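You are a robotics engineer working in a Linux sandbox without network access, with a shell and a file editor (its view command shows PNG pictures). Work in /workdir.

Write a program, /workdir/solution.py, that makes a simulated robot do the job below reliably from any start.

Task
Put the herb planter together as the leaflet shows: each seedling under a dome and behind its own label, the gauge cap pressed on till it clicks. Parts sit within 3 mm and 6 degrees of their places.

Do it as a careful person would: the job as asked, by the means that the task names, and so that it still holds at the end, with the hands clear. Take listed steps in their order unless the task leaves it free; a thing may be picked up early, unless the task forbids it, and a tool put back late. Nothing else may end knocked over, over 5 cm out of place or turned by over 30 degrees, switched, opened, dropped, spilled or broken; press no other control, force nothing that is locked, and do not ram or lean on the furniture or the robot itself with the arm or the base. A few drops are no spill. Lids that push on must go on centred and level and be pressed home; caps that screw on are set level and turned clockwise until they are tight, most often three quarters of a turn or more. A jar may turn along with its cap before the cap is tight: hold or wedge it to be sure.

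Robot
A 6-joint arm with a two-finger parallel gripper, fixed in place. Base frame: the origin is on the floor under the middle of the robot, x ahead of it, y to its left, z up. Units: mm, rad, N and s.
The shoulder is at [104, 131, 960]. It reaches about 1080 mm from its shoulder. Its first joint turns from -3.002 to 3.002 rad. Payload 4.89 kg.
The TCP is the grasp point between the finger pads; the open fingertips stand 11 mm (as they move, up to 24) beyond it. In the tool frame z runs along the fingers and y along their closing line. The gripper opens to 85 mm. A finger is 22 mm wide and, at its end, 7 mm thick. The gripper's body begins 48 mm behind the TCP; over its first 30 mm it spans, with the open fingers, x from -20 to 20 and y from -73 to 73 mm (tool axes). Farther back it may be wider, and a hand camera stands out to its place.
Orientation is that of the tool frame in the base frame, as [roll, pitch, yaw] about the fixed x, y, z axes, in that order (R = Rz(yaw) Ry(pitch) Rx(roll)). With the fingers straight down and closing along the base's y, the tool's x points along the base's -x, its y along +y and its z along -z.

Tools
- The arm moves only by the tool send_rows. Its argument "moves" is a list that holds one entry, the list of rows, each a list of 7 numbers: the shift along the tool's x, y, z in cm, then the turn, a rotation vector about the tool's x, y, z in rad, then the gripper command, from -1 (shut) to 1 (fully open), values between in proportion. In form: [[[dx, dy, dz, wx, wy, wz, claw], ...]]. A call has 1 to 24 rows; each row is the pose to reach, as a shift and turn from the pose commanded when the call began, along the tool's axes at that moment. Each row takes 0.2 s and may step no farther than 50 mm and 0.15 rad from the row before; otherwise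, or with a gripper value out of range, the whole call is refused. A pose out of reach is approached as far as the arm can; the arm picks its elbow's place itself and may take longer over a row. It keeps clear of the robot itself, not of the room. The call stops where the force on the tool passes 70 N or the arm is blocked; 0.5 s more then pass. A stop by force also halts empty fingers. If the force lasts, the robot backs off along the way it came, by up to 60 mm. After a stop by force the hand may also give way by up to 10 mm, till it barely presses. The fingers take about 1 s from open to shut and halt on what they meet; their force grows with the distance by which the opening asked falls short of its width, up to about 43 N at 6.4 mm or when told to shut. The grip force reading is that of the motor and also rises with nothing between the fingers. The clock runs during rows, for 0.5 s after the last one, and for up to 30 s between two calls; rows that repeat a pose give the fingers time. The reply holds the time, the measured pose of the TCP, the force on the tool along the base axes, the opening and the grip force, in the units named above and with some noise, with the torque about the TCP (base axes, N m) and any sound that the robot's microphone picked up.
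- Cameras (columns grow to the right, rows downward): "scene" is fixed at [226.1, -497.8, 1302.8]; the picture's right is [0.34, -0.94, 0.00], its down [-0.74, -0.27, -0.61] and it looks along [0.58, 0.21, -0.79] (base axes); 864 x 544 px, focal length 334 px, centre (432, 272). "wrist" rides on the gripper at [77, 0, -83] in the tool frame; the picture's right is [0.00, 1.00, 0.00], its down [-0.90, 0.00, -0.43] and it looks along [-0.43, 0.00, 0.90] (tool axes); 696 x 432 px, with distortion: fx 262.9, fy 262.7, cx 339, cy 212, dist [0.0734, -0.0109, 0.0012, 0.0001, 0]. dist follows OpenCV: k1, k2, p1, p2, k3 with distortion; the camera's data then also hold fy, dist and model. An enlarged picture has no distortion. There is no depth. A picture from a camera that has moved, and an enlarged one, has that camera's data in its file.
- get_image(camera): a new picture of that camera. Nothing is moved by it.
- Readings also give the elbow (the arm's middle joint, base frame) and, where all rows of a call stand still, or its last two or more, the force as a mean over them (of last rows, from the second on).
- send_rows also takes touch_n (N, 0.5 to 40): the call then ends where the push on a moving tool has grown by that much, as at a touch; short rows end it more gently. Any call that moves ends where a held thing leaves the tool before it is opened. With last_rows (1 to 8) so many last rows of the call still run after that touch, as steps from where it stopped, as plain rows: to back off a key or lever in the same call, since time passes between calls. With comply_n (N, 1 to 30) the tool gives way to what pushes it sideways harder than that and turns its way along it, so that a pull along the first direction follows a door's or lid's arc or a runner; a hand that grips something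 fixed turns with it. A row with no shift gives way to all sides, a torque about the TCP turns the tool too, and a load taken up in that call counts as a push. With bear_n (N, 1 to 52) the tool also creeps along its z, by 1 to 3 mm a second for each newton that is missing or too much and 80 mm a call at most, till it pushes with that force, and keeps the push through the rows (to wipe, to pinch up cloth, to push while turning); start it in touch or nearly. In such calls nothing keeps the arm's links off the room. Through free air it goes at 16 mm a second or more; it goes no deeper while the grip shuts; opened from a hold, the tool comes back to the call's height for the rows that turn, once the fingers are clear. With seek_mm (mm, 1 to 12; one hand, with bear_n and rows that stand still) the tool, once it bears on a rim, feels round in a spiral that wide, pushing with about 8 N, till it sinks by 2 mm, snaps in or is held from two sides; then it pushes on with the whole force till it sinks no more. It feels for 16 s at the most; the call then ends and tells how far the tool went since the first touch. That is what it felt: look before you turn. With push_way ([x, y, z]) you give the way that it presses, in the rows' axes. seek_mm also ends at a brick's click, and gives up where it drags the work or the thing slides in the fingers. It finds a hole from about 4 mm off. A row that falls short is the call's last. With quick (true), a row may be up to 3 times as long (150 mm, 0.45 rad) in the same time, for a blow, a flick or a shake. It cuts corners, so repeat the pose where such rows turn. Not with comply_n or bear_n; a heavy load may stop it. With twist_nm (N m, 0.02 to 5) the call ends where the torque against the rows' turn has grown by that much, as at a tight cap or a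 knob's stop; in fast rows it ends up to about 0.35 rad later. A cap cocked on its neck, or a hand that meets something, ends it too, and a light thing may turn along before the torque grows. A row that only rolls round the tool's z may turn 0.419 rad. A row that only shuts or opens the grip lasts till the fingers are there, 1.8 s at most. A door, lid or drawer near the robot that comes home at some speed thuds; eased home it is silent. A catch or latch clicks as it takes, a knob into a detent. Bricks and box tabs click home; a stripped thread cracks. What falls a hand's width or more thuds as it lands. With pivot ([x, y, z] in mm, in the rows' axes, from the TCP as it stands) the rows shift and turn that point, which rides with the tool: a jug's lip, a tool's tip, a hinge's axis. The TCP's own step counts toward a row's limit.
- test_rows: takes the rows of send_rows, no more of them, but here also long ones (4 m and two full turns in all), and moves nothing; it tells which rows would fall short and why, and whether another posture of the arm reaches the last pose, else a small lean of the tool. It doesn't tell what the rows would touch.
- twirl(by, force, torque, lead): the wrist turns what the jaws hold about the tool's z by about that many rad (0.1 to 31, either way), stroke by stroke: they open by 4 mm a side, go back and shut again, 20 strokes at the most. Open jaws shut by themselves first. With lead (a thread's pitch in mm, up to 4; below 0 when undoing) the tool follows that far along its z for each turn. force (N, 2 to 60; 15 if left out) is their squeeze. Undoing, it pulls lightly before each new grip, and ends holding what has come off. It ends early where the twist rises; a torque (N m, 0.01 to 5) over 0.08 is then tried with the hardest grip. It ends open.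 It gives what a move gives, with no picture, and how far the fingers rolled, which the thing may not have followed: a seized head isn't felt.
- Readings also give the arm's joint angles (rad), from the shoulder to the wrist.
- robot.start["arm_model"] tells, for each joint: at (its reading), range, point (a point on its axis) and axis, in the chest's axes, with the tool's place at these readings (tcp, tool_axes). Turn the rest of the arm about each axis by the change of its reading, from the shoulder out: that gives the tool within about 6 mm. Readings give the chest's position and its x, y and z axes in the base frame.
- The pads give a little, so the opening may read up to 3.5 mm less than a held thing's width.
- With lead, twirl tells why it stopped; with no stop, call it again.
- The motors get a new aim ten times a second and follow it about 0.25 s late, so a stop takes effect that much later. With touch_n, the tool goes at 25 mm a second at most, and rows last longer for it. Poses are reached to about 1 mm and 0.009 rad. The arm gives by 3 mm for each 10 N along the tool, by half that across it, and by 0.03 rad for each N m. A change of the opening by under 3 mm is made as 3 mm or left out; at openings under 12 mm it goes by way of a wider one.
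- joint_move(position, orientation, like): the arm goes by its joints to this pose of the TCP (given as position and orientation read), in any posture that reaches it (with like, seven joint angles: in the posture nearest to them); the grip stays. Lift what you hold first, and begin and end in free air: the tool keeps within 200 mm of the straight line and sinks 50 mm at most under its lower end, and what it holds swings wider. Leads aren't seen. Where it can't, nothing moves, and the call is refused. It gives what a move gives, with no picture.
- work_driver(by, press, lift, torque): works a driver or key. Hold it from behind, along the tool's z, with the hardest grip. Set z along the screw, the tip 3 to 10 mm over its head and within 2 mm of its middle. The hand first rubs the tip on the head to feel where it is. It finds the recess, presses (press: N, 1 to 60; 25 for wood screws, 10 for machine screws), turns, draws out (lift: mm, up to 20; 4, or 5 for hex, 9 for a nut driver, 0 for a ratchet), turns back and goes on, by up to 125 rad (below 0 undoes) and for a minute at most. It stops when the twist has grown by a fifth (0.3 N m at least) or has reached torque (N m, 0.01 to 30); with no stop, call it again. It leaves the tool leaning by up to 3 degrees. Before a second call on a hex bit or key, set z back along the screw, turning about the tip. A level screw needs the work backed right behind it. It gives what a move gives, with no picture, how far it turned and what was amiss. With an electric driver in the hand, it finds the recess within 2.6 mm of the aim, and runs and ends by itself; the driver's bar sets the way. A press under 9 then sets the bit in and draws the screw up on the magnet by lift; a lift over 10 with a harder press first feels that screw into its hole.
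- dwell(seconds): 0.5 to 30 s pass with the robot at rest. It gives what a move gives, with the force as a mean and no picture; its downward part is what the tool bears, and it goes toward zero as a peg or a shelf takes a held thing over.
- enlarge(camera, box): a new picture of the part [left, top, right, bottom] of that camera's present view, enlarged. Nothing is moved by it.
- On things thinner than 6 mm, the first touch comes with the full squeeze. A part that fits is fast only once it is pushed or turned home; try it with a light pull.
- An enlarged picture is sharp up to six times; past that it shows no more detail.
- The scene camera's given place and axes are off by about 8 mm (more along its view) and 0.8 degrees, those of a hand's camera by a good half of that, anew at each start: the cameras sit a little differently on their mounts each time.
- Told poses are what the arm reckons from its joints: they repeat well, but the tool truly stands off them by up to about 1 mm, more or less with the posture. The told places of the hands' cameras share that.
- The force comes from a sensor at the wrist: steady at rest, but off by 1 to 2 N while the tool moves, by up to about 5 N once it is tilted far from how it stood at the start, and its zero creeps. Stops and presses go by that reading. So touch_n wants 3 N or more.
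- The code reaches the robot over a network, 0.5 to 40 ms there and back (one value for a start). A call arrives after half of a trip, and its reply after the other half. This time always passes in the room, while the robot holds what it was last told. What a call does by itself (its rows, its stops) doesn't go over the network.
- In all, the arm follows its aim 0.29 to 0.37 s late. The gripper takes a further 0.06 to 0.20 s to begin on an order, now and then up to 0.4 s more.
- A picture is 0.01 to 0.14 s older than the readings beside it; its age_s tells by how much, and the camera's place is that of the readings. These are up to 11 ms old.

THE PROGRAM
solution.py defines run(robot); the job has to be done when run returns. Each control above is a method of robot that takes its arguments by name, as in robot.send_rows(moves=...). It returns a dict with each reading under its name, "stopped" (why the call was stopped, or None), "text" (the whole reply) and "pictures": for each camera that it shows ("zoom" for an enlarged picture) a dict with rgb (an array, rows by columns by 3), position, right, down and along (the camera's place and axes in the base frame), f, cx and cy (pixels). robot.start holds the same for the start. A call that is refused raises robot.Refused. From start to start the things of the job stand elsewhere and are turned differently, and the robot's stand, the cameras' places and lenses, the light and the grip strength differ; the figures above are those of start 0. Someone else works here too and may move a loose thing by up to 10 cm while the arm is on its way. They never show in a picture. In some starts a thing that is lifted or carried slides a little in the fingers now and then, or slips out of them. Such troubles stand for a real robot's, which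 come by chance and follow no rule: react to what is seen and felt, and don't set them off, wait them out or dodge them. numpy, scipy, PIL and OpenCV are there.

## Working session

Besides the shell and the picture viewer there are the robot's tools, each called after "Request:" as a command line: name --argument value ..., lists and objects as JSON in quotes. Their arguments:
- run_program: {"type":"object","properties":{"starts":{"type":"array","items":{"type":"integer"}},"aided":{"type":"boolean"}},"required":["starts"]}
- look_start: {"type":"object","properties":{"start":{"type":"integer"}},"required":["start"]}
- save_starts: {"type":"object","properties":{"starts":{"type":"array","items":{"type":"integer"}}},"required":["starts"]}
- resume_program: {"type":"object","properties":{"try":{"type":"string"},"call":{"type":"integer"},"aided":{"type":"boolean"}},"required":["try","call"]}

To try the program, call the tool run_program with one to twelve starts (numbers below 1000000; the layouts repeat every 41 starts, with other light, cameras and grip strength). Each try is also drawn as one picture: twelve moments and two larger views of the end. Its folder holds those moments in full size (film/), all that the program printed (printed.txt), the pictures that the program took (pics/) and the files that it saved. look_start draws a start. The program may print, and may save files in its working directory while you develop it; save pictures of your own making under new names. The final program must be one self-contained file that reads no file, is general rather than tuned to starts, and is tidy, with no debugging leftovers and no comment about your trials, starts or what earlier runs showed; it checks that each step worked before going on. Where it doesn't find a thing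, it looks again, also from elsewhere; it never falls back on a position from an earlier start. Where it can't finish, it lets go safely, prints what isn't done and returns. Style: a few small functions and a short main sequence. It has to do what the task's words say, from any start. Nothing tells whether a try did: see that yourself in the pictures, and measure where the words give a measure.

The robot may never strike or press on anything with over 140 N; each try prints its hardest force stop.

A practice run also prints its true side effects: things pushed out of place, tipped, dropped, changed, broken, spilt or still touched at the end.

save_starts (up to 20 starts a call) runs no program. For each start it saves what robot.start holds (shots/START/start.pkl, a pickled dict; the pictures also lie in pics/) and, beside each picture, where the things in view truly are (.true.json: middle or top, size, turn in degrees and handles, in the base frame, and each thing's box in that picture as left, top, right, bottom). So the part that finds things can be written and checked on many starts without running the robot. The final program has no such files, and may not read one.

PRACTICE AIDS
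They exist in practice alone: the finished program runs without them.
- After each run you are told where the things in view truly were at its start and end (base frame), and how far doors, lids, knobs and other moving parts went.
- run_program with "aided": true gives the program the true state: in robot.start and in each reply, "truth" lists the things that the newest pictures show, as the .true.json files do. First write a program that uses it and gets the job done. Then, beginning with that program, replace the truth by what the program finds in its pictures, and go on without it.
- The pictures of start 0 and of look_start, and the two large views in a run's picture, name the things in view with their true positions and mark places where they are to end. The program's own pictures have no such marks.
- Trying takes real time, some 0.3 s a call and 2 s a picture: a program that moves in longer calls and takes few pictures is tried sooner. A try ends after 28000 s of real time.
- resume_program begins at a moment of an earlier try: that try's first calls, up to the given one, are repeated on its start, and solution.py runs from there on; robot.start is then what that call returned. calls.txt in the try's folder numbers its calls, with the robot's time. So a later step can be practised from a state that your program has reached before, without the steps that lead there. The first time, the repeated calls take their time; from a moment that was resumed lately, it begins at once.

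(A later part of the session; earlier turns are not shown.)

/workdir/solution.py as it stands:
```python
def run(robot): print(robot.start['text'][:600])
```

```bash
cd /workdir && ls && cat build.sh res.sh && wc -l src/*.py && cat src/a_geometry.py src/b_shapes.py
```

```text
build.sh
core.py
data.py
dump.py
ed.py
g1.py
g2.py
g3.py
g4.py
geo.py
lib0.py
lib1.py
lib2.py
mont.py
off.py
off2.py
p1.py
pics
res.sh
runs
sheet.py
shots
solution.py
src
start0
t1.py
t2.py
tmp
vt.py
vt2.py
vt3.py
vt4.py
vt5.py
vt6.py
cat src/a_geometry.py src/b_shapes.py src/c_arm.py src/d_vision.py src/e_plan.py src/f_bench.py src/g_job.py > core.py
if [ "$1" = final ]; then cp core.py solution.py; else cat core.py src/z_debug.py > solution.py; fi
sh build.sh; (echo -n "_STATE = "; cat runs/$1/state_$2.txt; echo) >> solution.py
   66 src/a_geometry.py
  210 src/b_shapes.py
  101 src/c_arm.py
   56 src/collect.py
  259 src/d_vision.py
  113 src/e_plan.py
  155 src/f_bench.py
  191 src/g_job.py
   90 src/z_debug.py
 1241 total
"""Assembles the herb planter in the leaflet's order, guided by the hand camera and by touch.

Lengths are in mm and poses are 4x4 matrices. A part's frame has its origin in the middle of its
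foot and z up. The planter's frame has x toward the gauge and y toward the back.
"""
import re
from dataclasses import dataclass
from itertools import product

import cv2
import numpy as np
from numpy.linalg import inv, norm
from scipy.linalg import block_diag
from scipy.ndimage import maximum_filter
from scipy.optimize import least_squares
from scipy.spatial.transform import Rotation

X, Y, Z = np.eye(3)
DEG = np.pi / 180


class Trouble(Exception):
    """A step could not be done."""


# ---------------------------------------------------------------- geometry

def frame(place=(0, 0, 0), turn=(0, 0, 0)):
    pose = np.eye(4)
    pose[:3, :3] = Rotation.from_rotvec(turn).as_matrix()
    pose[:3, 3] = place
    return pose


def spin(angle):
    return frame(turn=angle * Z)


def shifted(pose, by):
    return frame(by) @ pose


def apply(pose, points):
    return points @ pose[:3, :3].T + pose[:3, 3]


def unit(v):
    return v / np.maximum(norm(v, axis=-1, keepdims=True), 1e-9)


def turn_of(pose):
    return Rotation.from_matrix(pose[:3, :3]).as_rotvec()


def heading(v):
    return np.arctan2(v[1], v[0])


def wrap(angle):
    return (angle + np.pi) % (2 * np.pi) - np.pi


def leaning(tilt):
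    """The tool pointing down, its camera toward +x and its fingers leaning that way by tilt."""
    return frame(turn=np.pi * X) @ frame(turn=tilt * Y)



# ---------------------------------------------------------------- shapes

def ring(z, radius, x=0.0, y=0.0):
    """A level circle as an array of (point, direction) pairs."""
    angle = np.linspace(0, 2 * np.pi, int(20 + radius), endpoint=False)[:, None]
    out = np.cos(angle) * X + np.sin(angle) * Y
    return np.stack([(x, y, z) + radius * out, np.cross(Z, out)], axis=1)


def line(start, end):
    way = np.subtract(end, start)
    count = int(2.2 * np.sqrt(norm(way)))
    points = start + way * (np.arange(count)[:, None] + 0.5) / count
    return np.stack([points, np.tile(unit(way), (count, 1))], axis=1)


def loop(*corners):
    return np.vstack([line(a, b) for a, b in zip(corners, corners[1:] + corners[:1])])


def rectangle(x0, x1, y0, y1, z):
    return loop((x0, y0, z), (x1, y0, z), (x1, y1, z), (x0, y1, z))


def signed_distance(excess):
    return norm(np.maximum(excess, 0), axis=0) + np.minimum(np.max(excess, axis=0), 0)


@dataclass
class Cone:
    z0: float
    r0: float
    z1: float
    r1: float
    colour: str = ""
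    bore: float = -1e3
    outlined: bool = True

    def __post_init__(self):
        radius = max(self.r0, self.r1)
        self.low, self.high = (-radius, -radius, self.z0), (radius, radius, self.z1)

    def distance(self, points):
        r, z = np.hypot(points[..., 0], points[..., 1]), points[..., 2]
        radius = np.interp(z, (self.z0, self.z1), (self.r0, self.r1))
        return signed_distance(np.stack([np.maximum(r - radius, self.bore - r), np.maximum(self.z0 - z, z - self.z1)]))

    def skin(self):
        shares = np.linspace(0.15, 0.85, 2 + int((self.z1 - self.z0) / 15))
        rings = [ring(self.z0 + t * (self.z1 - self.z0), self.r0 + t * (self.r1 - self.r0)) for t in shares]
        rings += [ring(z, (max(self.bore, 0) + r) / 2) for z, r in ((self.z0, self.r0), (self.z1, self.r1))]
        return np.vstack(rings)[::2, 0]

    def outline(self, eye):
        """The two straight edges that show from the eye."""
        radius = self.r0 + (self.r1 - self.r0) * (eye[2] - self.z0) / (self.z1 - self.z0)
        if not self.outlined or abs(radius) > 0.8 * norm(eye[:2]):
            return []
        sides = [spin(heading(eye) + sign * np.arccos(radius / norm(eye[:2])))[:3, 0] for sign in (1, -1)]
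        return [line(self.r0 * side + self.z0 * Z, self.r1 * side + self.z1 * Z) for side in sides]


@dataclass
class Box:
    low: tuple
    high: tuple
    colour: str = ""

    def distance(self, points):
        return signed_distance(np.moveaxis(np.maximum(self.low - points, points - self.high), -1, 0))

    def skin(self):
        faces = []
        for axis in range(3):
            marks = [np.linspace(a, b, 2 * int(np.sqrt(b - a) / 1.7 + 1) + 1)[1::2] for a, b in zip(self.low, self.high)]
            marks[axis] = self.low[axis], self.high[axis]
            faces += product(*marks)
        return np.array(faces, float)

    def corners(self):
        return np.array(list(product(*zip(self.low, self.high))), float)

    def outline(self, eye):
        return []


@dataclass
class Grip:
    """Where a part is held (from foot upward, over length), how wide it is there, and the hand's openings."""
    foot: tuple
    length: float
    width: float
    wide: float
    squeeze: float = 0
    slack: float = 8

    def fits(self, opening):
        return max(self.width - 3, 0.4 * self.width + 0.6 * self.squeeze) < opening < self.width + 3.5


@dataclass(eq=False)
class Shape:
    name: str
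    colour: str
    solids: list
    edges: list = ()
    rests: list = ()
    grip: Grip = None
    holder: "Shape" = None

    def __post_init__(self):
        self.round = isinstance(self.solids[0], Cone)
        self.skin = np.vstack([solid.skin() for solid in self.solids])
        self.paint = np.vstack([solid.skin() for solid in self.solids if solid.colour == self.colour])
        self.middle = (self.skin.min(axis=0) + self.skin.max(axis=0)) / 2
        self.size = norm(self.skin - self.middle, axis=1).max()


@dataclass(eq=False)
class Thing:
    shape: Shape
    pose: np.ndarray
    match: float = 0

    @property
    def middle(self):
        return apply(self.pose, self.shape.middle)

    @property
    def upright(self):
        return self.pose[2, 2] > 0.8

    @property
    def in_holder(self):
        return self.shape.holder and self.upright and abs(self.pose[2, 3] - self.shape.rests[0][2, 3]) < 1

    def distance(self, points):
        local = apply(inv(self.pose), points)
        return np.min([solid.distance(local) for solid in self.shape.solids], axis=0)


TABLE = 740.0
POT_XS, HOLE_Y, GAUGE_X, SLOT_Y = (-104, -32, 40), 14, 108, -37


def standing(height=0):
    return frame((TABLE + height) * Z)


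def lying(z0, r0, z1, r1):
    """The pose in which two rings of a round part lie on the table."""
    slope = np.arctan2(r1 - r0, z1 - z0)
    return frame((TABLE + r0 * np.cos(slope) - z0 * np.sin(slope)) * Z, (np.pi / 2 - slope) * Y)


def seedling(name, colour, crown):
    return Shape(name, colour, [Cone(0, 11.5, 59.5, 16.1), crown], [ring(59.5, 16.1), ring(0, 11.5)],
                 [standing(5)], Grip((0, 0, 45), 15, 29.7, 50, squeeze=28, slack=12), PLUG_SOCKET)


def label(name, colour):
    return Shape(name, colour, [Box((-23, -1.5, 24), (23, 1.5, 48), colour), Box((-6, -1.5, 0), (6, 1.5, 24))],
                 [loop((-23, y, 24), (23, y, 24), (23, y, 48), (-23, y, 48)) for y in (-1.5, 1.5)]
                 + [line((x, y, 4), (x, y, 24)) for x, y in product((-6, 6), (-1.5, 1.5))],
                 [standing(10)], Grip((0, 0, 30), 18, 2.7, 22, slack=11), LABEL_SOCKET)


PLUG_SOCKET = Shape("socket", "", [Cone(0, 18.7, 22.3, 18.7, bore=15.6)], [ring(22.3, 15.6), ring(22.3, 18.7), ring(0, 19)])
GAUGE_SOCKET = Shape("socket", "", [Cone(-1, 11, 23, 11)])
LABEL_SOCKET = Shape("socket", "", [Box((-8, -3, -1), (8, 3, 17))])
TROUGH = Shape("trough", "sage",
               [Box((-150, -60, 0), (150, 60, 6), "sage")]
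               + [Box((-150, y, 6), (150, y + 4, 69.2), "sage") for y in (-60, 56)]
               + [Box((x, -60, 6), (x + 4, 60, 69.2), "sage") for x in (-150, 146)],
               [rectangle(-150, 150, -60, 60, 69.2), rectangle(-146, 146, -56, 56, 69.2)],
               [standing()])
DECK = Shape("deck", "white",
             [Box((-143, -53, 0), (143, 53, 5), "white"), Box((-133.7, -44, 5), (69.7, -30, 20), "white")],
             [rectangle(-143, 143, -53, 53, 5), ring(5, 10.65, GAUGE_X, HOLE_Y)]
             + [ring(5, 21.2, x, HOLE_Y) for x in POT_XS]
             + [rectangle(x - 6.85, x + 6.85, SLOT_Y - 3.6, SLOT_Y + 3.6, 20) for x in POT_XS],
             [standing()], Grip((-5, SLOT_Y, 8), 12, 14.1, 34, slack=5))
LEAFLET = Shape("leaflet", "white", [Box((-210, 0, 0), (210, 3, 305), "white"), Box((-210, 3, 50), (210, 90, 200), "clear")],
                [line((-210, 0, 0), (210, 0, 0))] + [line((x, 0, 0), (x, 0, 200)) for x in (-210, 210)],
                [frame((TABLE + 3) * Z, -30 * DEG * X)])
POT = Shape("pot", "clay",
            [Cone(0, 16, 46.6, 20.5, "clay"), Cone(46.6, 26.85, 50, 26.85, "clay", 17.35, outlined=False),
             Cone(46.6, 26.85, 57.9, 26.9, "clay", 24.9)],
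            [ring(57.9, 26.9), ring(57.9, 25.3), ring(46.6, 26.85), ring(50, 17.35), ring(0, 16)],
            [standing()], Grip((0, 0, 46), 12, 52, 72, squeeze=48, slack=6))
SEEDLINGS = [seedling("basil seedling", "leaf", Cone(72, 14, 88, 8, "leaf", outlined=False)),
             seedling("purple basil seedling", "purple", Cone(72, 14, 88, 8, "purple", outlined=False)),
             seedling("chive seedling", "blade", Cone(62, 5, 94, 9, "blade", outlined=False))]
TUBE = Shape("gauge tube", "blue", [Cone(0, 10, 26, 10), Cone(26, 10, 88, 10, "blue", 6.5)], [ring(88, 10), ring(88, 8), ring(0, 10)],
             [standing(10)], Grip((0, 0, 64), 24, 19.5, 40), GAUGE_SOCKET)
FLOAT = Shape("gauge float", "red", [Cone(0, 5.5, 30, 5.5), Cone(30, 2, 90.7, 2), Cone(90.7, 5.5, 105.2, 5.5, "red")],
              [ring(105.2, 5.5), ring(90.7, 5.5), ring(30, 5.5)],
              [standing(10)], Grip((0, 0, 89), 17, 10.8, 32), GAUGE_SOCKET)
CAP = Shape("gauge cap", "blue",
            [Cone(0, 13, 10.7, 13, "blue"), Cone(10.7, 10.5, 49.7, 10.5, "clear"), Cone(49.7, 10.5, 53.3, 10.1, "blue", outlined=False)],
            [ring(0, 13), ring(10.7, 13), ring(49.7, 10.5), ring(53.3, 10.1)],
            [standing(), lying(0, 13, 54, 10.5)], Grip((0, 0, 20), 34, 20.7, 42))
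DOME = Shape("dome", "white",
             [Cone(0, 23.65, 55.6, 23.65, "clear"), Cone(55.6, 23.65, 64.6, 7.3, "clear", outlined=False),
              Cone(64.6, 7.3, 74, 7.4, "white")],
             [ring(55.6, 23.65), ring(0, 23.65), ring(64.6, 7.3), ring(74, 7.4)],
             [standing()], Grip((0, 0, 65.5), 9.5, 15.3, 36))
LABELS = [label("basil label", "green"), label("purple basil label", "purple"), label("chive label", "yellow")]
```

```bash
cd /workdir && cat src/c_arm.py src/d_vision.py
```

```text
# ---------------------------------------------------------------- the arm

BASE = np.array([60.0, 0.0, 960.0])
UPPER_ARM, FOREARM, WRIST_ASIDE, WRIST_LINK, HAND_LENGTH = 425.0, 392.0, 133.5, 100.0, 242.0


@dataclass
class Posture:
    swing: float
    roll: float
    reachable: bool
    balls: np.ndarray


def posture(tool):
    """The first and last joint angles at a tool pose, and balls that cover wrist and forearm."""
    along = tool[:3, 2]
    wrist = tool[:3, 3] - HAND_LENGTH * along - BASE
    swing = heading(wrist) - np.arcsin(min(1, WRIST_ASIDE / norm(wrist[:2])))
    out = np.array([np.cos(swing), np.sin(swing), 0])
    aside = np.cross(Z, out)
    link = unit(np.cross(along, aside))
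    roll = np.arctan2(np.cross(-link, tool[:3, 0]) @ along, -link @ tool[:3, 0])
    knuckle = wrist - WRIST_LINK * link - WRIST_ASIDE * aside
    span = norm(knuckle)
    bend = np.arccos(np.clip((UPPER_ARM**2 + span**2 - FOREARM**2) / (2 * UPPER_ARM * span), -1, 1))
    rise = np.arctan2(knuckle[2], knuckle @ out) + bend
    elbow = UPPER_ARM * (np.cos(rise) * out + np.sin(rise) * Z)
    centres = np.vstack([np.linspace(elbow, knuckle, 6), np.linspace(knuckle, wrist - WRIST_LINK * link, 3),
                         wrist, wrist + 50 * along]) + BASE
    reachable = 240 < span < UPPER_ARM + FOREARM - 6 and abs(roll) < 2.93 and abs(along @ aside) < 0.9
    return Posture(swing, roll, reachable, np.column_stack([centres, np.full(len(centres), 55)]))


def glide(start, end, step, turn_step=0.14):
    """Poses on the straight way from start to end, turning the way round that the last joint allows."""
    a, b = posture(start), posture(end)
    quat = Rotation.from_matrix((end @ inv(start))[:3, :3]).as_quat()
    wanted = (b.swing - a.swing) - (b.roll - a.roll)
    twist = wanted + wrap(2 * np.arctan2(quat[2], quat[3]) - wanted)
    lean = turn_of(inv(spin(twist) @ start) @ end)
    way = end[:3, 3] - start[:3, 3]
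    count = int(max(1, np.ceil(norm(way) / step), np.ceil(np.hypot(twist, norm(lean)) * 1.05 / turn_step)))
    poses = []
    for t in np.arange(1, count + 1) / count:
        pose = spin(twist * t) @ start @ frame(turn=lean * t)
        pose[:3, 3] = start[:3, 3] + way * t
        poses.append(pose)
    return poses


class Arm:
    """Sends absolute poses as rows and keeps track of the pose last commanded."""

    def __init__(self, robot):
        self.robot = robot
        self.reading = robot.start
        self.aim = self.pose
        self.opening = self.width
        self.free_moves = 1
        self.clicked = False

    @property
    def pose(self):
        return frame(self.reading["position"], Rotation.from_euler("xyz", self.reading["orientation"]).as_rotvec())

    @property
    def width(self):
        return self.reading["gripper_width"]

    def send(self, poses, **options):
        """Runs through the poses; False if the robot stopped on the way."""
        claw = float(np.clip(self.opening / 42.5 - 1, -1, 1))
        for first in range(0, len(poses), 20):
            steps = [inv(self.aim) @ pose for pose in poses[first:first + 20]]
            rows = [[*map(float, step[:3, 3] / 10), *map(float, turn_of(step)), claw] for step in steps]
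            try:
                self.reading = self.robot.send_rows(moves=[rows], **options)
            except self.robot.Refused as refusal:
                raise Trouble(f"a move was refused: {refusal}") from refusal
            self.aim = self.aim @ steps[-1]
            self.clicked |= bool(re.search("heard:.*(snap|click)", self.reading["text"]))
            if self.reading["stopped"]:
                self.aim, self.free_moves = self.pose, 1
                return False
        return True

    def move(self, target, step=40, **options):
        """Goes straight to the target in rows of that length; False if it did not get there."""
        if not self.send(glide(self.aim, target, step) + [target], **options):
            return False
        miss = inv(self.aim) @ self.pose
        self.free_moves = self.free_moves + 1 if norm(miss[:3, 3]) < 4 else 1
        self.aim = self.aim @ frame(miss[:3, 3] / self.free_moves, turn_of(miss) / self.free_moves)
        return self.free_moves > 1

    def grip(self, opening):
        self.opening = opening
        self.send([self.aim])



# ---------------------------------------------------------------- vision

# For each colour: its hue, how far the hue may stray, and the ranges of saturation and brightness.
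COLOURS = {"sage": (145, 50, 0.05, 0.7, 0.1, 9), "clay": (13, 10, 0.5, 9, 0.05, 9), "red": (2, 13, 0.45, 9, 0.2, 9),
           "blue": (214, 22, 0.22, 9, 0.05, 9), "green": (105, 35, 0.3, 9, 0.15, 9), "leaf": (100, 30, 0.3, 9, 0.33, 9),
           "blade": (110, 40, 0.3, 9, 0.04, 0.3), "purple": (300, 40, 0.22, 9, 0.08, 9),
           "yellow": (51, 9.5, 0.44, 9, 0.2, 9), "white": (0, 360, 0.001, 0.14, 0.55, 9)}


def ramp(excess, softness):
    return np.clip(0.5 + excess / softness, 0, 1)


def camera_pose(picture):
    return np.vstack([np.column_stack([picture[key] for key in ("right", "down", "along", "position")]), (0, 0, 0, 1)])


class View:
    """An enlarged picture, with maps of its edge directions and colours."""

    def __init__(self, picture, mount, blockers=()):
        self.told = camera_pose(picture)
        self.pose, self.blockers = self.told @ mount, list(blockers)
        self.focal, self.centre = picture["f"], np.array([picture["cx"], picture["cy"]]) - 0.5
        self.image = cv2.GaussianBlur(picture["rgb"].astype(np.float32), (0, 0), 0.8)
        self.hsv = cv2.cvtColor(self.image / 255, cv2.COLOR_RGB2HSV)
        self.colours = {}
        log = np.log(cv2.GaussianBlur(self.image, (0, 0), 0.8) + 25)
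        slope = cv2.Sobel(log, -1, 1, 0, scale=1 / 8) + 1j * cv2.Sobel(log, -1, 0, 1, scale=1 / 8)
        twice = (slope**2).sum(axis=2)
        self.edges = twice / (np.abs(twice) + 0.003)
        self.edges = self.edges * 0.6 + 0.4 * (blurred(self.edges.real, 2) + 1j * blurred(self.edges.imag, 2))

    def colour(self, name):
        """How well each pixel has that colour, from 0 to 1."""
        if name not in self.colours:
            hue, spread, palest, richest, darkest, lightest = COLOURS[name]
            h, s, v = np.moveaxis(self.hsv, 2, 0)
            self.colours[name] = (ramp(1 - abs((h - hue + 180) % 360 - 180) / spread, 0.6)
                                  * ramp((s + 0.002) / palest - 1, 0.45) * ramp(1 - s / richest, 0.8)
                                  * ramp(v / darkest - 1, 0.8) * ramp(1 - v / lightest, 0.6))
        return self.colours[name]

    def pixels(self, points):
        local = (points - self.pose[:3, 3]) @ self.pose[:3, :3]
        return local[..., :2] / np.maximum(local[..., 2:], 1) * self.focal + self.centre

    def point(self, pixel, height):
        ray = self.pose[:3, :3] @ np.append((pixel - self.centre) / self.focal, 1)
        return self.pose[:3, 3] + ray * (height - self.pose[2, 3]) / ray[2]

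    def holds(self, pixels, margin=0):
        return ((pixels > margin) & (pixels < np.array(self.image.shape[1::-1]) - 1 - margin)).all(axis=-1)

    def read(self, layer, pixels):
        inside = self.holds(pixels)
        columns, rows = np.moveaxis(np.round(pixels * inside[..., None]).astype(int), -1, 0)
        return layer[rows, columns] * inside


def blurred(layer, sigma):
    return cv2.GaussianBlur(np.ascontiguousarray(layer, np.float32), (0, 0), sigma)


def visible(points, eye, things):
    """Which points have nothing between them and the eye."""
    seen = np.ones(len(points), bool)
    for thing in things:
        if norm(np.cross(thing.middle - eye, unit(points - eye)), axis=1).min(initial=1e9) > thing.shape.size + 5:
            continue
        back = inv(thing.pose)
        starts = apply(back, points)
        rays = apply(back, eye) - starts + 1e-6
        for solid in (solid for solid in thing.shape.solids if solid.colour != "clear"):
            crossings = np.sort([(solid.low - starts) / rays, (solid.high - starts) / rays], axis=0)
            enter, leave = crossings[0].max(axis=1).clip(0), crossings[1].min(axis=1).clip(None, 0.8)
            hit = np.nonzero(seen & (enter < leave))[0]
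            inside = starts[hit] + np.linspace(enter[hit], leave[hit], 24)[..., None] * rays[hit]
            seen[hit] = solid.distance(inside).min(axis=0) > -0.15
    return seen


class Sight:
    """The edges and coloured points of a thing that a view should show, in the thing's frame."""

    def __init__(self, thing, view, others):
        shape, eye = thing.shape, view.pose[:3, 3]
        others = [other for other in view.blockers + others if other is not thing]
        self.view, self.colour = view, view.colour(shape.colour)
        whole = [thing, Thing(shape.holder, thing.pose)] if thing.in_holder else [thing]
        edges = np.vstack([edge for piece in whole for edge in piece.shape.edges]
                          + [edge for solid in shape.solids for edge in solid.outline(apply(inv(thing.pose), eye))])
        points, paint = apply(thing.pose, edges[:, 0]), apply(thing.pose, shape.paint)
        facing = visible(points, eye, whole) & (points[:, 2] > TABLE - 3)
        painted = visible(paint, eye, [thing]) & (thing.distance(paint + unit(eye - paint)) > 0.25)
        self.edges = edges[facing & visible(points, eye, others)]
        self.paint = shape.paint[painted & visible(paint, eye, others)]
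        self.shown = min(view.holds(view.pixels(apply(thing.pose, seen))).sum() / max(there.sum(), 1)
                         for seen, there in ((self.edges[:, 0], facing), (self.paint, painted)))

    def rate(self, poses):
        """For each pose, how well the edges and the colour match the picture, each up to 1."""
        def pixels(points):
            return self.view.pixels(points @ poses[:, :3, :3].transpose(0, 2, 1) + poses[:, None, :3, 3])

        def mean(values, at):
            return values.sum(axis=1) / np.maximum(self.view.holds(at).sum(axis=1), 0.6 * at.shape[1] + 4)

        at, paint = pixels(self.edges[:, 0]), pixels(self.paint)
        way = unit(pixels(self.edges.sum(axis=1)) - at) @ (1, -1j)
        edges = mean(-(self.view.read(self.view.edges, at) * way**2).real, at)
        return edges, mean(self.view.read(self.colour, paint), paint)

    def match(self, pose):
        edges, colour = np.clip(self.rate(pose[None]), 0, 1)[:, 0]
        return edges * ramp(colour - 0.2, 0.4)


def varied(thing, changes):
    """The thing's pose, shifted and turned about its middle by each row of changes."""
    poses = np.tile(np.eye(4), (len(changes), 1, 1))
    poses[:, :3, :3] = Rotation.from_rotvec(changes[:, 3:]).as_matrix()
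    poses[:, :3, 3] = changes[:, :3] + thing.middle - poses[:, :3, :3] @ thing.middle
    return poses @ thing.pose


def search(thing, sights, spread, rounds=6, caution=0.0):
    """Moves the thing to the best match that a narrowing random search finds; returns its rating."""
    noise = np.random.default_rng(0).normal
    best = np.zeros((1, len(spread)))
    for shrink in 0.55 ** np.arange(rounds):
        tries = np.vstack([best, np.repeat(best, 240 // len(best), axis=0) + shrink * noise(size=(240, len(spread)))])
        edges, colour = np.mean([sight.rate(varied(thing, tries @ spread)) for sight in sights], axis=0)
        ratings = edges + np.minimum(colour, 0.4) + 0.15 * colour - caution * norm(tries, axis=1)
        best = tries[np.argsort(-ratings)[:12]]
    thing.pose = varied(thing, best[:1] @ spread)[0]
    return ratings.max()


def edge_offsets(thing, sight, reach):
    """Finds each edge within reach (mm) in the picture.

    Returns the points, the ways across their edges, and the offsets found that way, all in mm.
    """
    view = sight.view
    points = apply(thing.pose, sight.edges[:, 0])
    rays = points - view.pose[:3, 3]
    across = unit(np.cross(rays, sight.edges[:, 1] @ thing.pose[:3, :3].T))
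    at = view.pixels(points)
    normal = unit(view.pixels(points + sight.edges[:, 1] @ thing.pose[:3, :3].T) - at)[:, ::-1] * (1, -1)
    scale = ((view.pixels(points + across) - at) * normal).sum(axis=1)
    window = max(2.5, reach * np.median(abs(scale)))
    steps = np.arange(-window - 1, window + 1.01, 0.5)
    track = at[:, None] + steps[:, None] * normal[:, None]
    sideways = normal[:, None, ::-1] * (2, -2)
    profile = sum(cv2.remap(view.image, (track + k * sideways).astype(np.float32), None, cv2.INTER_LINEAR)
                  for k in (-1, 0, 1))
    slope = norm(profile[:, 2:] - profile[:, :-2], axis=2)
    peak = (slope * np.exp(-0.5 * (steps[1:-1] / window) ** 2)).argmax(axis=1).clip(1, slope.shape[1] - 2)
    before, top, after = (slope[np.arange(len(peak)), peak + k] for k in (-1, 0, 1))
    found = (top > np.maximum(before, after)) & (top > 6) & view.holds(at, window + 4)
    offsets = steps[peak + 1] + 0.25 * (before - after) / np.minimum(before - 2 * top + after, -1e-6)
    return points[found], across[found], offsets[found] / scale[found]


def refine(things, views, others, spread, mount_spread=np.zeros((6, 6)), reaches=(2.5, 1.5, 1, 0.6, 0.6)):
    """Fits the things' poses, and the camera's mount as far as it may vary, to the edges in the views."""
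    spreads = block_diag(*[spread] * len(things), mount_spread)
    strayed = np.zeros(len(spreads))
    for reach in reaches:
        slopes, offsets = [np.zeros((0, len(spreads)))], [np.zeros(0)]
        for (k, thing), view in product(enumerate(things), views):
            sight = Sight(thing, view, others)
            if len(sight.edges):
                points, across, offset = edge_offsets(thing, sight, reach)
                slope = np.zeros((len(points), spreads.shape[1]))
                slope[:, 6 * k:6 * k + 6] = np.hstack([across, np.cross(points - thing.middle, across)])
                slope[:, -6:] = -np.hstack([across @ view.pose[:3, :3],
                                            np.cross(points - view.pose[:3, 3], across) @ view.pose[:3, :3]])
                slopes.append(slope @ spreads.T)
                offsets.append(offset)
        slopes, offsets, step = np.vstack(slopes), np.hstack(offsets), np.zeros(len(spreads))
        for _ in range(5):
            weighted = slopes.T / ((0.3 * reach) ** 2 + (offsets - slopes @ step) ** 2) / 8
            step = np.linalg.solve(weighted @ slopes + np.eye(len(step)), weighted @ offsets - strayed)
        strayed += step
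        *changes, mount_change = (step @ spreads).reshape(-1, 6)
        for thing, change in zip(things, changes):
            thing.pose = varied(thing, change[None])[0]
        for view in views:
            view.pose = view.pose @ frame(mount_change[:3], mount_change[3:])
    for thing in things:
        thing.match = np.mean([Sight(thing, view, others).match(thing.pose) for view in views])


def on_level(shift, turn):
    return np.diag([shift, shift, 0, 0, 0, turn])


def guesses(shape, view, rest):
    """Poses at which the shape's colour forms a patch like the shape's own, the likeliest first."""
    centre = apply(rest, shape.paint).mean(axis=0)
    count = 1 if shape.round and rest[2, 2] > 0.8 else 24
    poses = [spin(2 * np.pi * k / count) @ shifted(rest, -centre) for k in range(count)]
    middle = view.point(np.array(view.image.shape[1::-1]) / 2, centre[2])
    patches = np.array([view.pixels(middle + apply(pose, shape.paint)) - view.pixels(middle) for pose in poses])
    shrink = max(1, np.percentile(norm(patches, axis=2), 95) / 12)
    layer = cv2.resize(view.colour(shape.colour), None, fx=1 / shrink, fy=1 / shrink, interpolation=cv2.INTER_AREA)
    responses = []
    for patch in patches / shrink:
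        kernel = np.histogram2d(*patch.T[::-1], bins=np.arange(-30.5, 31), density=True)[0]
        kernel = blurred(kernel, 1) - blurred(kernel, min(6, 1.3 * patch.std()))
        responses.append(cv2.filter2D(layer, -1, kernel, borderType=cv2.BORDER_CONSTANT))
    responses = np.array(responses)
    peaks = (responses == maximum_filter(responses, (5, 9, 9), mode="wrap")) & (responses > max(0.04, responses.max() / 3))
    return [shifted(poses[k], view.point((np.array([column, row]) + 0.5) * shrink, centre[2]))
            for k, row, column in np.argwhere(peaks)[np.argsort(-responses[peaks])]]


def detect(shape, view, others, rests):
    """The things of that shape that the view shows in one of the resting poses."""
    found = []
    for rest in rests:
        spread = on_level(2 + 0.06 * shape.size, 0 if shape.round and rest[2, 2] > 0.8 else 0.12)
        things = [Thing(shape, pose) for pose in guesses(shape, view, rest)]
        for thing in [t for t in things if all(other.distance(t.middle) > 8 for other in others)][:12]:
            if search(thing, [Sight(thing, view, others)], spread) > 0.5:
                refine([thing], [view], others, spread)
                found.append(thing)
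    return distinct(found)


def distinct(things):
    """The things, best match first, without those that stand in the place of a better one."""
    kept = []
    for thing in sorted(things, key=lambda t: -t.match):
        if thing.match > 0.12 and all(norm((thing.middle - k.middle)[:2]) > 0.6 * k.shape.size for k in kept):
            kept.append(thing)
    return kept


def fit_mount(views, sightings):
    """How the camera truly sits on the hand, from where one thing seems to lie in several views."""
    thing = Thing(sightings[0].shape, sightings[0].pose)
    points = thing.shape.skin
    pixels = [view.pixels(apply(seen.pose, points)) for view, seen in zip(views, sightings)]

    def errors(x):
        thing.pose = frame((x[6], x[7], TABLE), x[8] * Z)
        for view in views:
            view.pose = view.told @ frame(x[:3], x[3:6])
        return np.hstack([(view.pixels(apply(thing.pose, points)) - at).ravel() for view, at in zip(views, pixels)])

    guess = [*np.zeros(6), *thing.pose[:2, 3], heading(thing.pose[:3, 0])]
    errors(least_squares(errors, guess, x_scale="jac").x)
    refine([thing], views, [], np.diag([3, 3, 0.3, 0.002, 0.002, 0.03]), np.diag([3, 3, 3, 0.01, 0.01, 0.01]))
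    return inv(views[0].told) @ views[0].pose, thing
```

```bash
cd /workdir && cat src/e_plan.py src/f_bench.py
```

```text
# ---------------------------------------------------------------- planning

def fingertip(opening):
    """How far the fingertips stand beyond the TCP."""
    return 11 + 53.8 * (np.sqrt(1 - ((opening / 2 - 5.2) / 57.15) ** 2) - 0.758)


def hand(opening):
    """The gripper and its camera, in the tool frame."""
    half, tip = opening / 2, fingertip(opening)
    solids = [Box((-20, -half - 42, tip - 74), (20, half + 42, tip - 60)), Box((-20, -66, -95), (20, 66, tip - 74)),
              Cone(-200, 45, -63, 43), Box((40, -20, -130), (100, 20, -86)), Box((-65, -20, -145), (-40, 20, -100))]
    for width, thickness, first, last in (11, 7.5, 0, 20), (12, 14, 20, 36), (14, 24, 36, 45), (14, 32, 45, 60):
        solids += [Box((-width, y, tip - last), (width, y + thickness, tip - first)) for y in (half, -half - thickness)]
    return Shape("hand", "", solids)


def hull(shape):
    """Points all over a shape, its corners included."""
    return np.vstack([shape.skin] + [solid.corners() for solid in shape.solids if isinstance(solid, Box)])


def gaps(tool, points, things, floor=TABLE):
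    """The least distance of the arm and of points that ride with the tool from the floor and from each thing."""
    balls = posture(tool).balls
    points = np.vstack([apply(tool, points), balls[:, :3]])
    radii = np.pad(balls[:, 3], (len(points) - len(balls), 0))
    found = [(points[:, 2] - radii).min() - floor]
    for thing in things:
        near = norm(points - thing.middle, axis=1) < thing.shape.size + radii + 25
        if near.any():
            found.append((thing.distance(points[near]) - radii[near]).min())
    return np.array(found)


def awkwardness(tool, points, things):
    """How cramped a working pose is; infinite if the arm cannot take it or rise from it."""
    if not all(posture(shifted(tool, rise * Z)).reachable for rise in (0, 110)):
        return np.inf
    room = gaps(tool, points, things)
    if room.min() < 0.5:
        return np.inf
    return (np.maximum(0, 14 - room) ** 2).sum() + 3 * posture(tool).roll ** 2


def grasps(shape, tilt):
    """The tool poses, in the part's frame, that hold it with the fingers leaning by tilt."""
    grip, dip = shape.grip, abs(np.sin(tilt))
    toward_corner = np.clip(11 - (grip.length - 9) / max(dip, 1e-3), 0, 8)
    contact = frame((np.sign(tilt) * toward_corner, 0, -fingertip(grip.width)))
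    return [frame(grip.foot + (11 - toward_corner) * dip * Z) @ spin(turn) @ leaning(tilt) @ contact
            for turn in np.arange(0, 360, 10 if shape.round else 180) * DEG]


def best_seating(shape, grasp, seat, things):
    """The cost and the part's pose for putting it in its seat; a round part may be turned at will."""
    points = hull(hand(shape.grip.width + shape.grip.slack))
    seats = [seat @ spin(turn) for turn in np.arange(0, 360, 10 if shape.round else 360) * DEG]
    return min(((awkwardness(pose @ grasp, points, things), pose) for pose in seats), key=lambda option: option[0])


def best_grasp(part, seat, things):
    """The grasp that best suits both the part's place and its seat."""
    points, others = hull(hand(part.shape.grip.wide)), [thing for thing in things if thing is not part]
    least, best = np.inf, None
    for tilt in sorted(range(-80, 81, 5), key=abs):
        if tilt**2 / 8 > least:
            break
        options = [(awkwardness(part.pose @ g, points, others), g) for g in grasps(part.shape, tilt * DEG)]
        for cost, grasp in sorted(options, key=lambda option: option[0])[:1 if part.shape.round else 2]:
            if cost < least:
                cost += tilt**2 / 8 + best_seating(part.shape, grasp, seat, others)[0]
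                if cost < least:
                    least, best = cost, grasp
    if best is None:
        raise Trouble(f"no grasp reaches the {part.shape.name}")
    return best


def raised(tool, level):
    """The pose lifted to that level, and drawn in toward the robot as far as its reach demands."""
    tool = shifted(tool, max(0, level - tool[2, 3]) * Z)
    inward = unit((BASE - tool[:3, 3]) * (1, 1, 0))
    return next((pose for pose in (shifted(tool, way * inward) for way in range(0, 300, 10))
                 if posture(pose).reachable), tool)


def route(start, goal, points, things, floor):
    """The corners of the lowest way up, across and down that keeps clear of everything."""
    def room(a, b, height):
        return min(gaps(pose, points, things, height).min() if posture(pose).reachable else -1
                   for pose in glide(a, b, 15))

    least = min(room(start, start, TABLE), room(goal, goal, TABLE), 12) - 1
    for level in min(start[2, 3], goal[2, 3]) + np.arange(0, 400, 20):
        a, b = raised(start, level), raised(goal, level)
        if room(a, b, floor) > 14 and min(room(start, a, TABLE), room(b, goal, TABLE)) > max(least, -0.5):
            return [a, b, goal]
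    return None


def viewpoint(target, distance, side, slant, turn=0):
    """A tool pose that looks down at the target from that side, or from nearer the robot if need be."""
    tool = spin(side + np.pi) @ frame(turn=-slant * Y) @ spin(np.pi + turn) @ leaning(12 * DEG)
    sight = np.array([77, 0, -83]) + distance * np.array([-np.sin(12 * DEG), 0, np.cos(12 * DEG)])
    axis = unit(np.cross(Z, BASE - target))
    for lean in np.arange(0, 70, 4) * DEG:
        pose = frame(target, lean * axis) @ tool @ frame(-sight)
        if posture(pose).reachable:
            return pose
    raise Trouble("a place cannot be looked at")


# ---------------------------------------------------------------- the robot at its table

class Bench:
    """The robot, what it knows to be on the table, and what it holds."""

    def __init__(self, robot):
        self.robot, self.arm = robot, Arm(robot)
        self.camera = robot.start["pictures"]["wrist"]
        self.lens = inv(self.arm.pose) @ camera_pose(self.camera)
        self.mount = np.eye(4)
        self.planter, self.fixtures, self.loose = [], [], []
        self.held = self.grasp = None

    @property
    def things(self):
        return self.planter + self.fixtures + self.loose

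    def look(self, points, margin):
        """An enlarged picture of the hand camera that shows the points."""
        camera = self.camera
        local = apply(inv(self.arm.pose @ self.lens), points)
        depth = np.maximum(local[:, 2:], 30)
        squared = ((local[:, :2] / depth) ** 2).sum(axis=1, keepdims=True).clip(0, 2)
        bent = 1 + camera["dist"][0] * squared + camera["dist"][1] * squared**2
        pixels = local[:, :2] / depth * bent * camera["f"] + (camera["cx"], camera["cy"])
        pad, size = margin * camera["f"] / depth.mean(), np.array(camera["rgb"].shape[1::-1])
        box = [*np.clip(pixels.min(axis=0) - pad, 0, size - 40), *np.clip(pixels.max(axis=0) + pad, 40, size)]
        picture = self.robot.enlarge(camera="wrist", box=[float(side) for side in box])["pictures"]["zoom"]
        blockers = [Thing(hand(self.arm.width), self.arm.pose)]
        if self.held:
            self.held.pose = self.arm.pose @ inv(self.grasp)
            blockers.append(self.held)
        return View(picture, self.mount, blockers)

    def look_from(self, target, reach, distance, side, slant, turn=0):
        self.travel(viewpoint(target, distance, side, slant, turn))
        return self.look(target + apply(spin(side + turn), rectangle(-reach, reach, -1.5 * reach, 1.5 * reach, 0)[:, 0]), 0)

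    def travel(self, goal):
        """Takes the hand, and what it holds, to the goal without touching anything."""
        points = hull(hand(max(self.arm.width, self.arm.opening)))
        if self.held:
            points = np.vstack([points, apply(inv(self.grasp), hull(self.held.shape))])
        floor = TABLE + (30 if self.held else 110)
        for corner in route(self.arm.aim, goal, points, self.things, floor) or [None]:
            if corner is None:
                raise Trouble("no free way was found")
            if abs(corner - self.arm.aim).max() > 0.5 or norm(turn_of(inv(corner) @ self.arm.aim)) > 0.01:
                self.move(corner)

    def reaches(self, goal, step=40, **options):
        """Moves straight toward the goal and tells whether it got there; Trouble if the held part is lost."""
        arrived = self.arm.move(goal, step, **options)
        if self.held and not self.held.shape.grip.fits(self.arm.width):
            name, self.held = self.held.shape.name, None
            raise Trouble(f"the {name} slipped out of the fingers")
        return arrived

    def move(self, goal, step=40, **options):
        if not self.reaches(goal, step, **options):
            raise Trouble(f"the arm did not get through ({self.arm.reading['stopped']})")

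    def rise(self, height):
        self.move(raised(self.arm.aim, self.arm.aim[2, 3] + height), step=12)

    def track(self, thing, view, shift=2.5):
        """Refits a thing that should be about where it was; Trouble if it is not there."""
        spread = on_level(shift, 0 if thing.shape.round and thing.pose[2, 2] > 0.8 else shift / thing.shape.size / 2)
        search(thing, [Sight(thing, view, self.things)], spread, rounds=4, caution=0.04)
        refine([thing], [view], self.things, spread)
        if thing.match < 0.25:
            raise Trouble(f"the {thing.shape.name} is not where it was")


def find_anywhere(bench, shape):
    """Looks round the robot until a large thing shows."""
    for bearing in np.array([-30, 0, -60, 30, 60, -90, 90]) * DEG:
        target = BASE * (1, 1, 0) + TABLE * Z + 630 * spin(bearing)[:3, 0]
        found = detect(shape, bench.look_from(target, 300, 520, bearing + np.pi, 0), [], shape.rests)
        if found and found[0].match > 0.5:
            return found[0]
    raise Trouble(f"the {shape.name} was not found")


def calibrate(bench):
    """Finds how the camera sits on the hand by looking at the deck from several sides."""
    for _ in range(3):
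        deck, views, sightings = find_anywhere(bench, DECK), [], []
        side = heading(BASE - deck.middle)
        for distance, slant, turn in (330, 0, 0), (300, 12, 80), (240, 30, 0), (300, 12, -80), (250, -12, 0):
            view = bench.look_from(deck.middle, 150, distance, side, slant * DEG, turn * DEG)
            seen = Thing(DECK, deck.pose)
            search(seen, [Sight(seen, view, [])], on_level(10, 0.02))
            refine([seen], [view], [], np.diag([5, 5, 5, 0.01, 0.01, 0.02]))
            views.append(view)
            sightings.append(seen)
        mount, deck = fit_mount(views, sightings)
        if min(Sight(deck, view, []).match(deck.pose) for view in views) > 0.5:
            bench.mount = mount
            return
    raise Trouble("the camera could not be calibrated")


def find_all(shape, views, others, rests):
    """The things of that shape on which the views agree, best first."""
    found = distinct([thing for view in views for thing in detect(shape, view, others, rests) if thing.match > 0.25])
    for thing in found:
        showing = [view for view in views if Sight(thing, view, others).shown > 0.6]
        if showing:
            spread = on_level(3, 0 if shape.round and thing.upright else 0.05)
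            search(thing, [Sight(thing, view, others) for view in showing], spread, rounds=4)
            refine([thing], showing, others, spread)
        thing.match *= min(1, 0.4 + 0.3 * len(showing))
    return [thing for thing in distinct(found) if thing.match > 0.25]


def find_leaflet(trough, views):
    """The leaflet that stands behind the trough and faces it, as a list of one or none."""
    def behind(leaflet):
        pose = inv(trough.pose) @ leaflet.pose
        return abs(pose[0, 3]) < 350 and 60 < pose[1, 3] < 400 and pose[0, 0] > 0.8

    guessed = [Thing(LEAFLET, pose) for view in views for pose in guesses(LEAFLET, view, LEAFLET.rests[0])]
    leaflets = list(filter(behind, guessed))[:24]
    for leaflet in leaflets:
        showing = [view for view in views if Sight(leaflet, view, []).shown > 0.3] or views
        search(leaflet, [Sight(leaflet, view, []) for view in showing], on_level(25, 0.1), rounds=7)
        refine([leaflet], showing, [], on_level(10, 0.05), reaches=(6, 3, 1.5))
    return distinct(leaflets)[:1]


def survey(bench, wanted):
    """Looks over the whole table and finds the planter, the leaflet and the parts still wanted."""
    trough = bench.planter[0] if bench.planter else find_anywhere(bench, TROUGH)
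    if trough.pose[:3, 1] @ (trough.middle - BASE) < 0:
        trough.pose = trough.pose @ spin(np.pi)
    front = heading(-trough.pose[:3, 1])
    spots = [(x, y, 30) for row, y in enumerate((-150, 30, 210)) for x in (380, 120, -140, -400)[::1 - row % 2 * 2]]
    views = [bench.look_from(spot, 180, 410, front, 20 * DEG) for spot in apply(trough.pose, np.array(spots))]
    bench.planter = bench.planter or [trough]
    for found in find_all(TROUGH, views, bench.planter[1:], TROUGH.rests)[:1]:
        moved = found.pose @ spin(np.pi * (found.pose[:3, 1] @ trough.pose[:3, 1] < 0)) @ inv(trough.pose)
        for thing in bench.planter:
            thing.pose = moved @ thing.pose
    bench.fixtures = bench.fixtures or find_leaflet(trough, views)
    bench.loose = []
    candidates = [thing for shape in dict.fromkeys(wanted) for thing in find_all(shape, views, bench.things, shape.rests)]
    for thing in sorted(candidates, key=lambda t: -t.match + max(0, norm(t.middle - trough.middle) - 550) / 500):
        needed = wanted.count(thing.shape) > sum(other.shape is thing.shape for other in bench.loose)
        if needed and all(other.distance(thing.middle) > 12 for other in bench.loose):
            if thing.shape in LABELS and thing.pose[:3, 1] @ trough.pose[:3, 1] < 0:
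                thing.pose = thing.pose @ spin(np.pi)
            bench.loose.append(thing)
```

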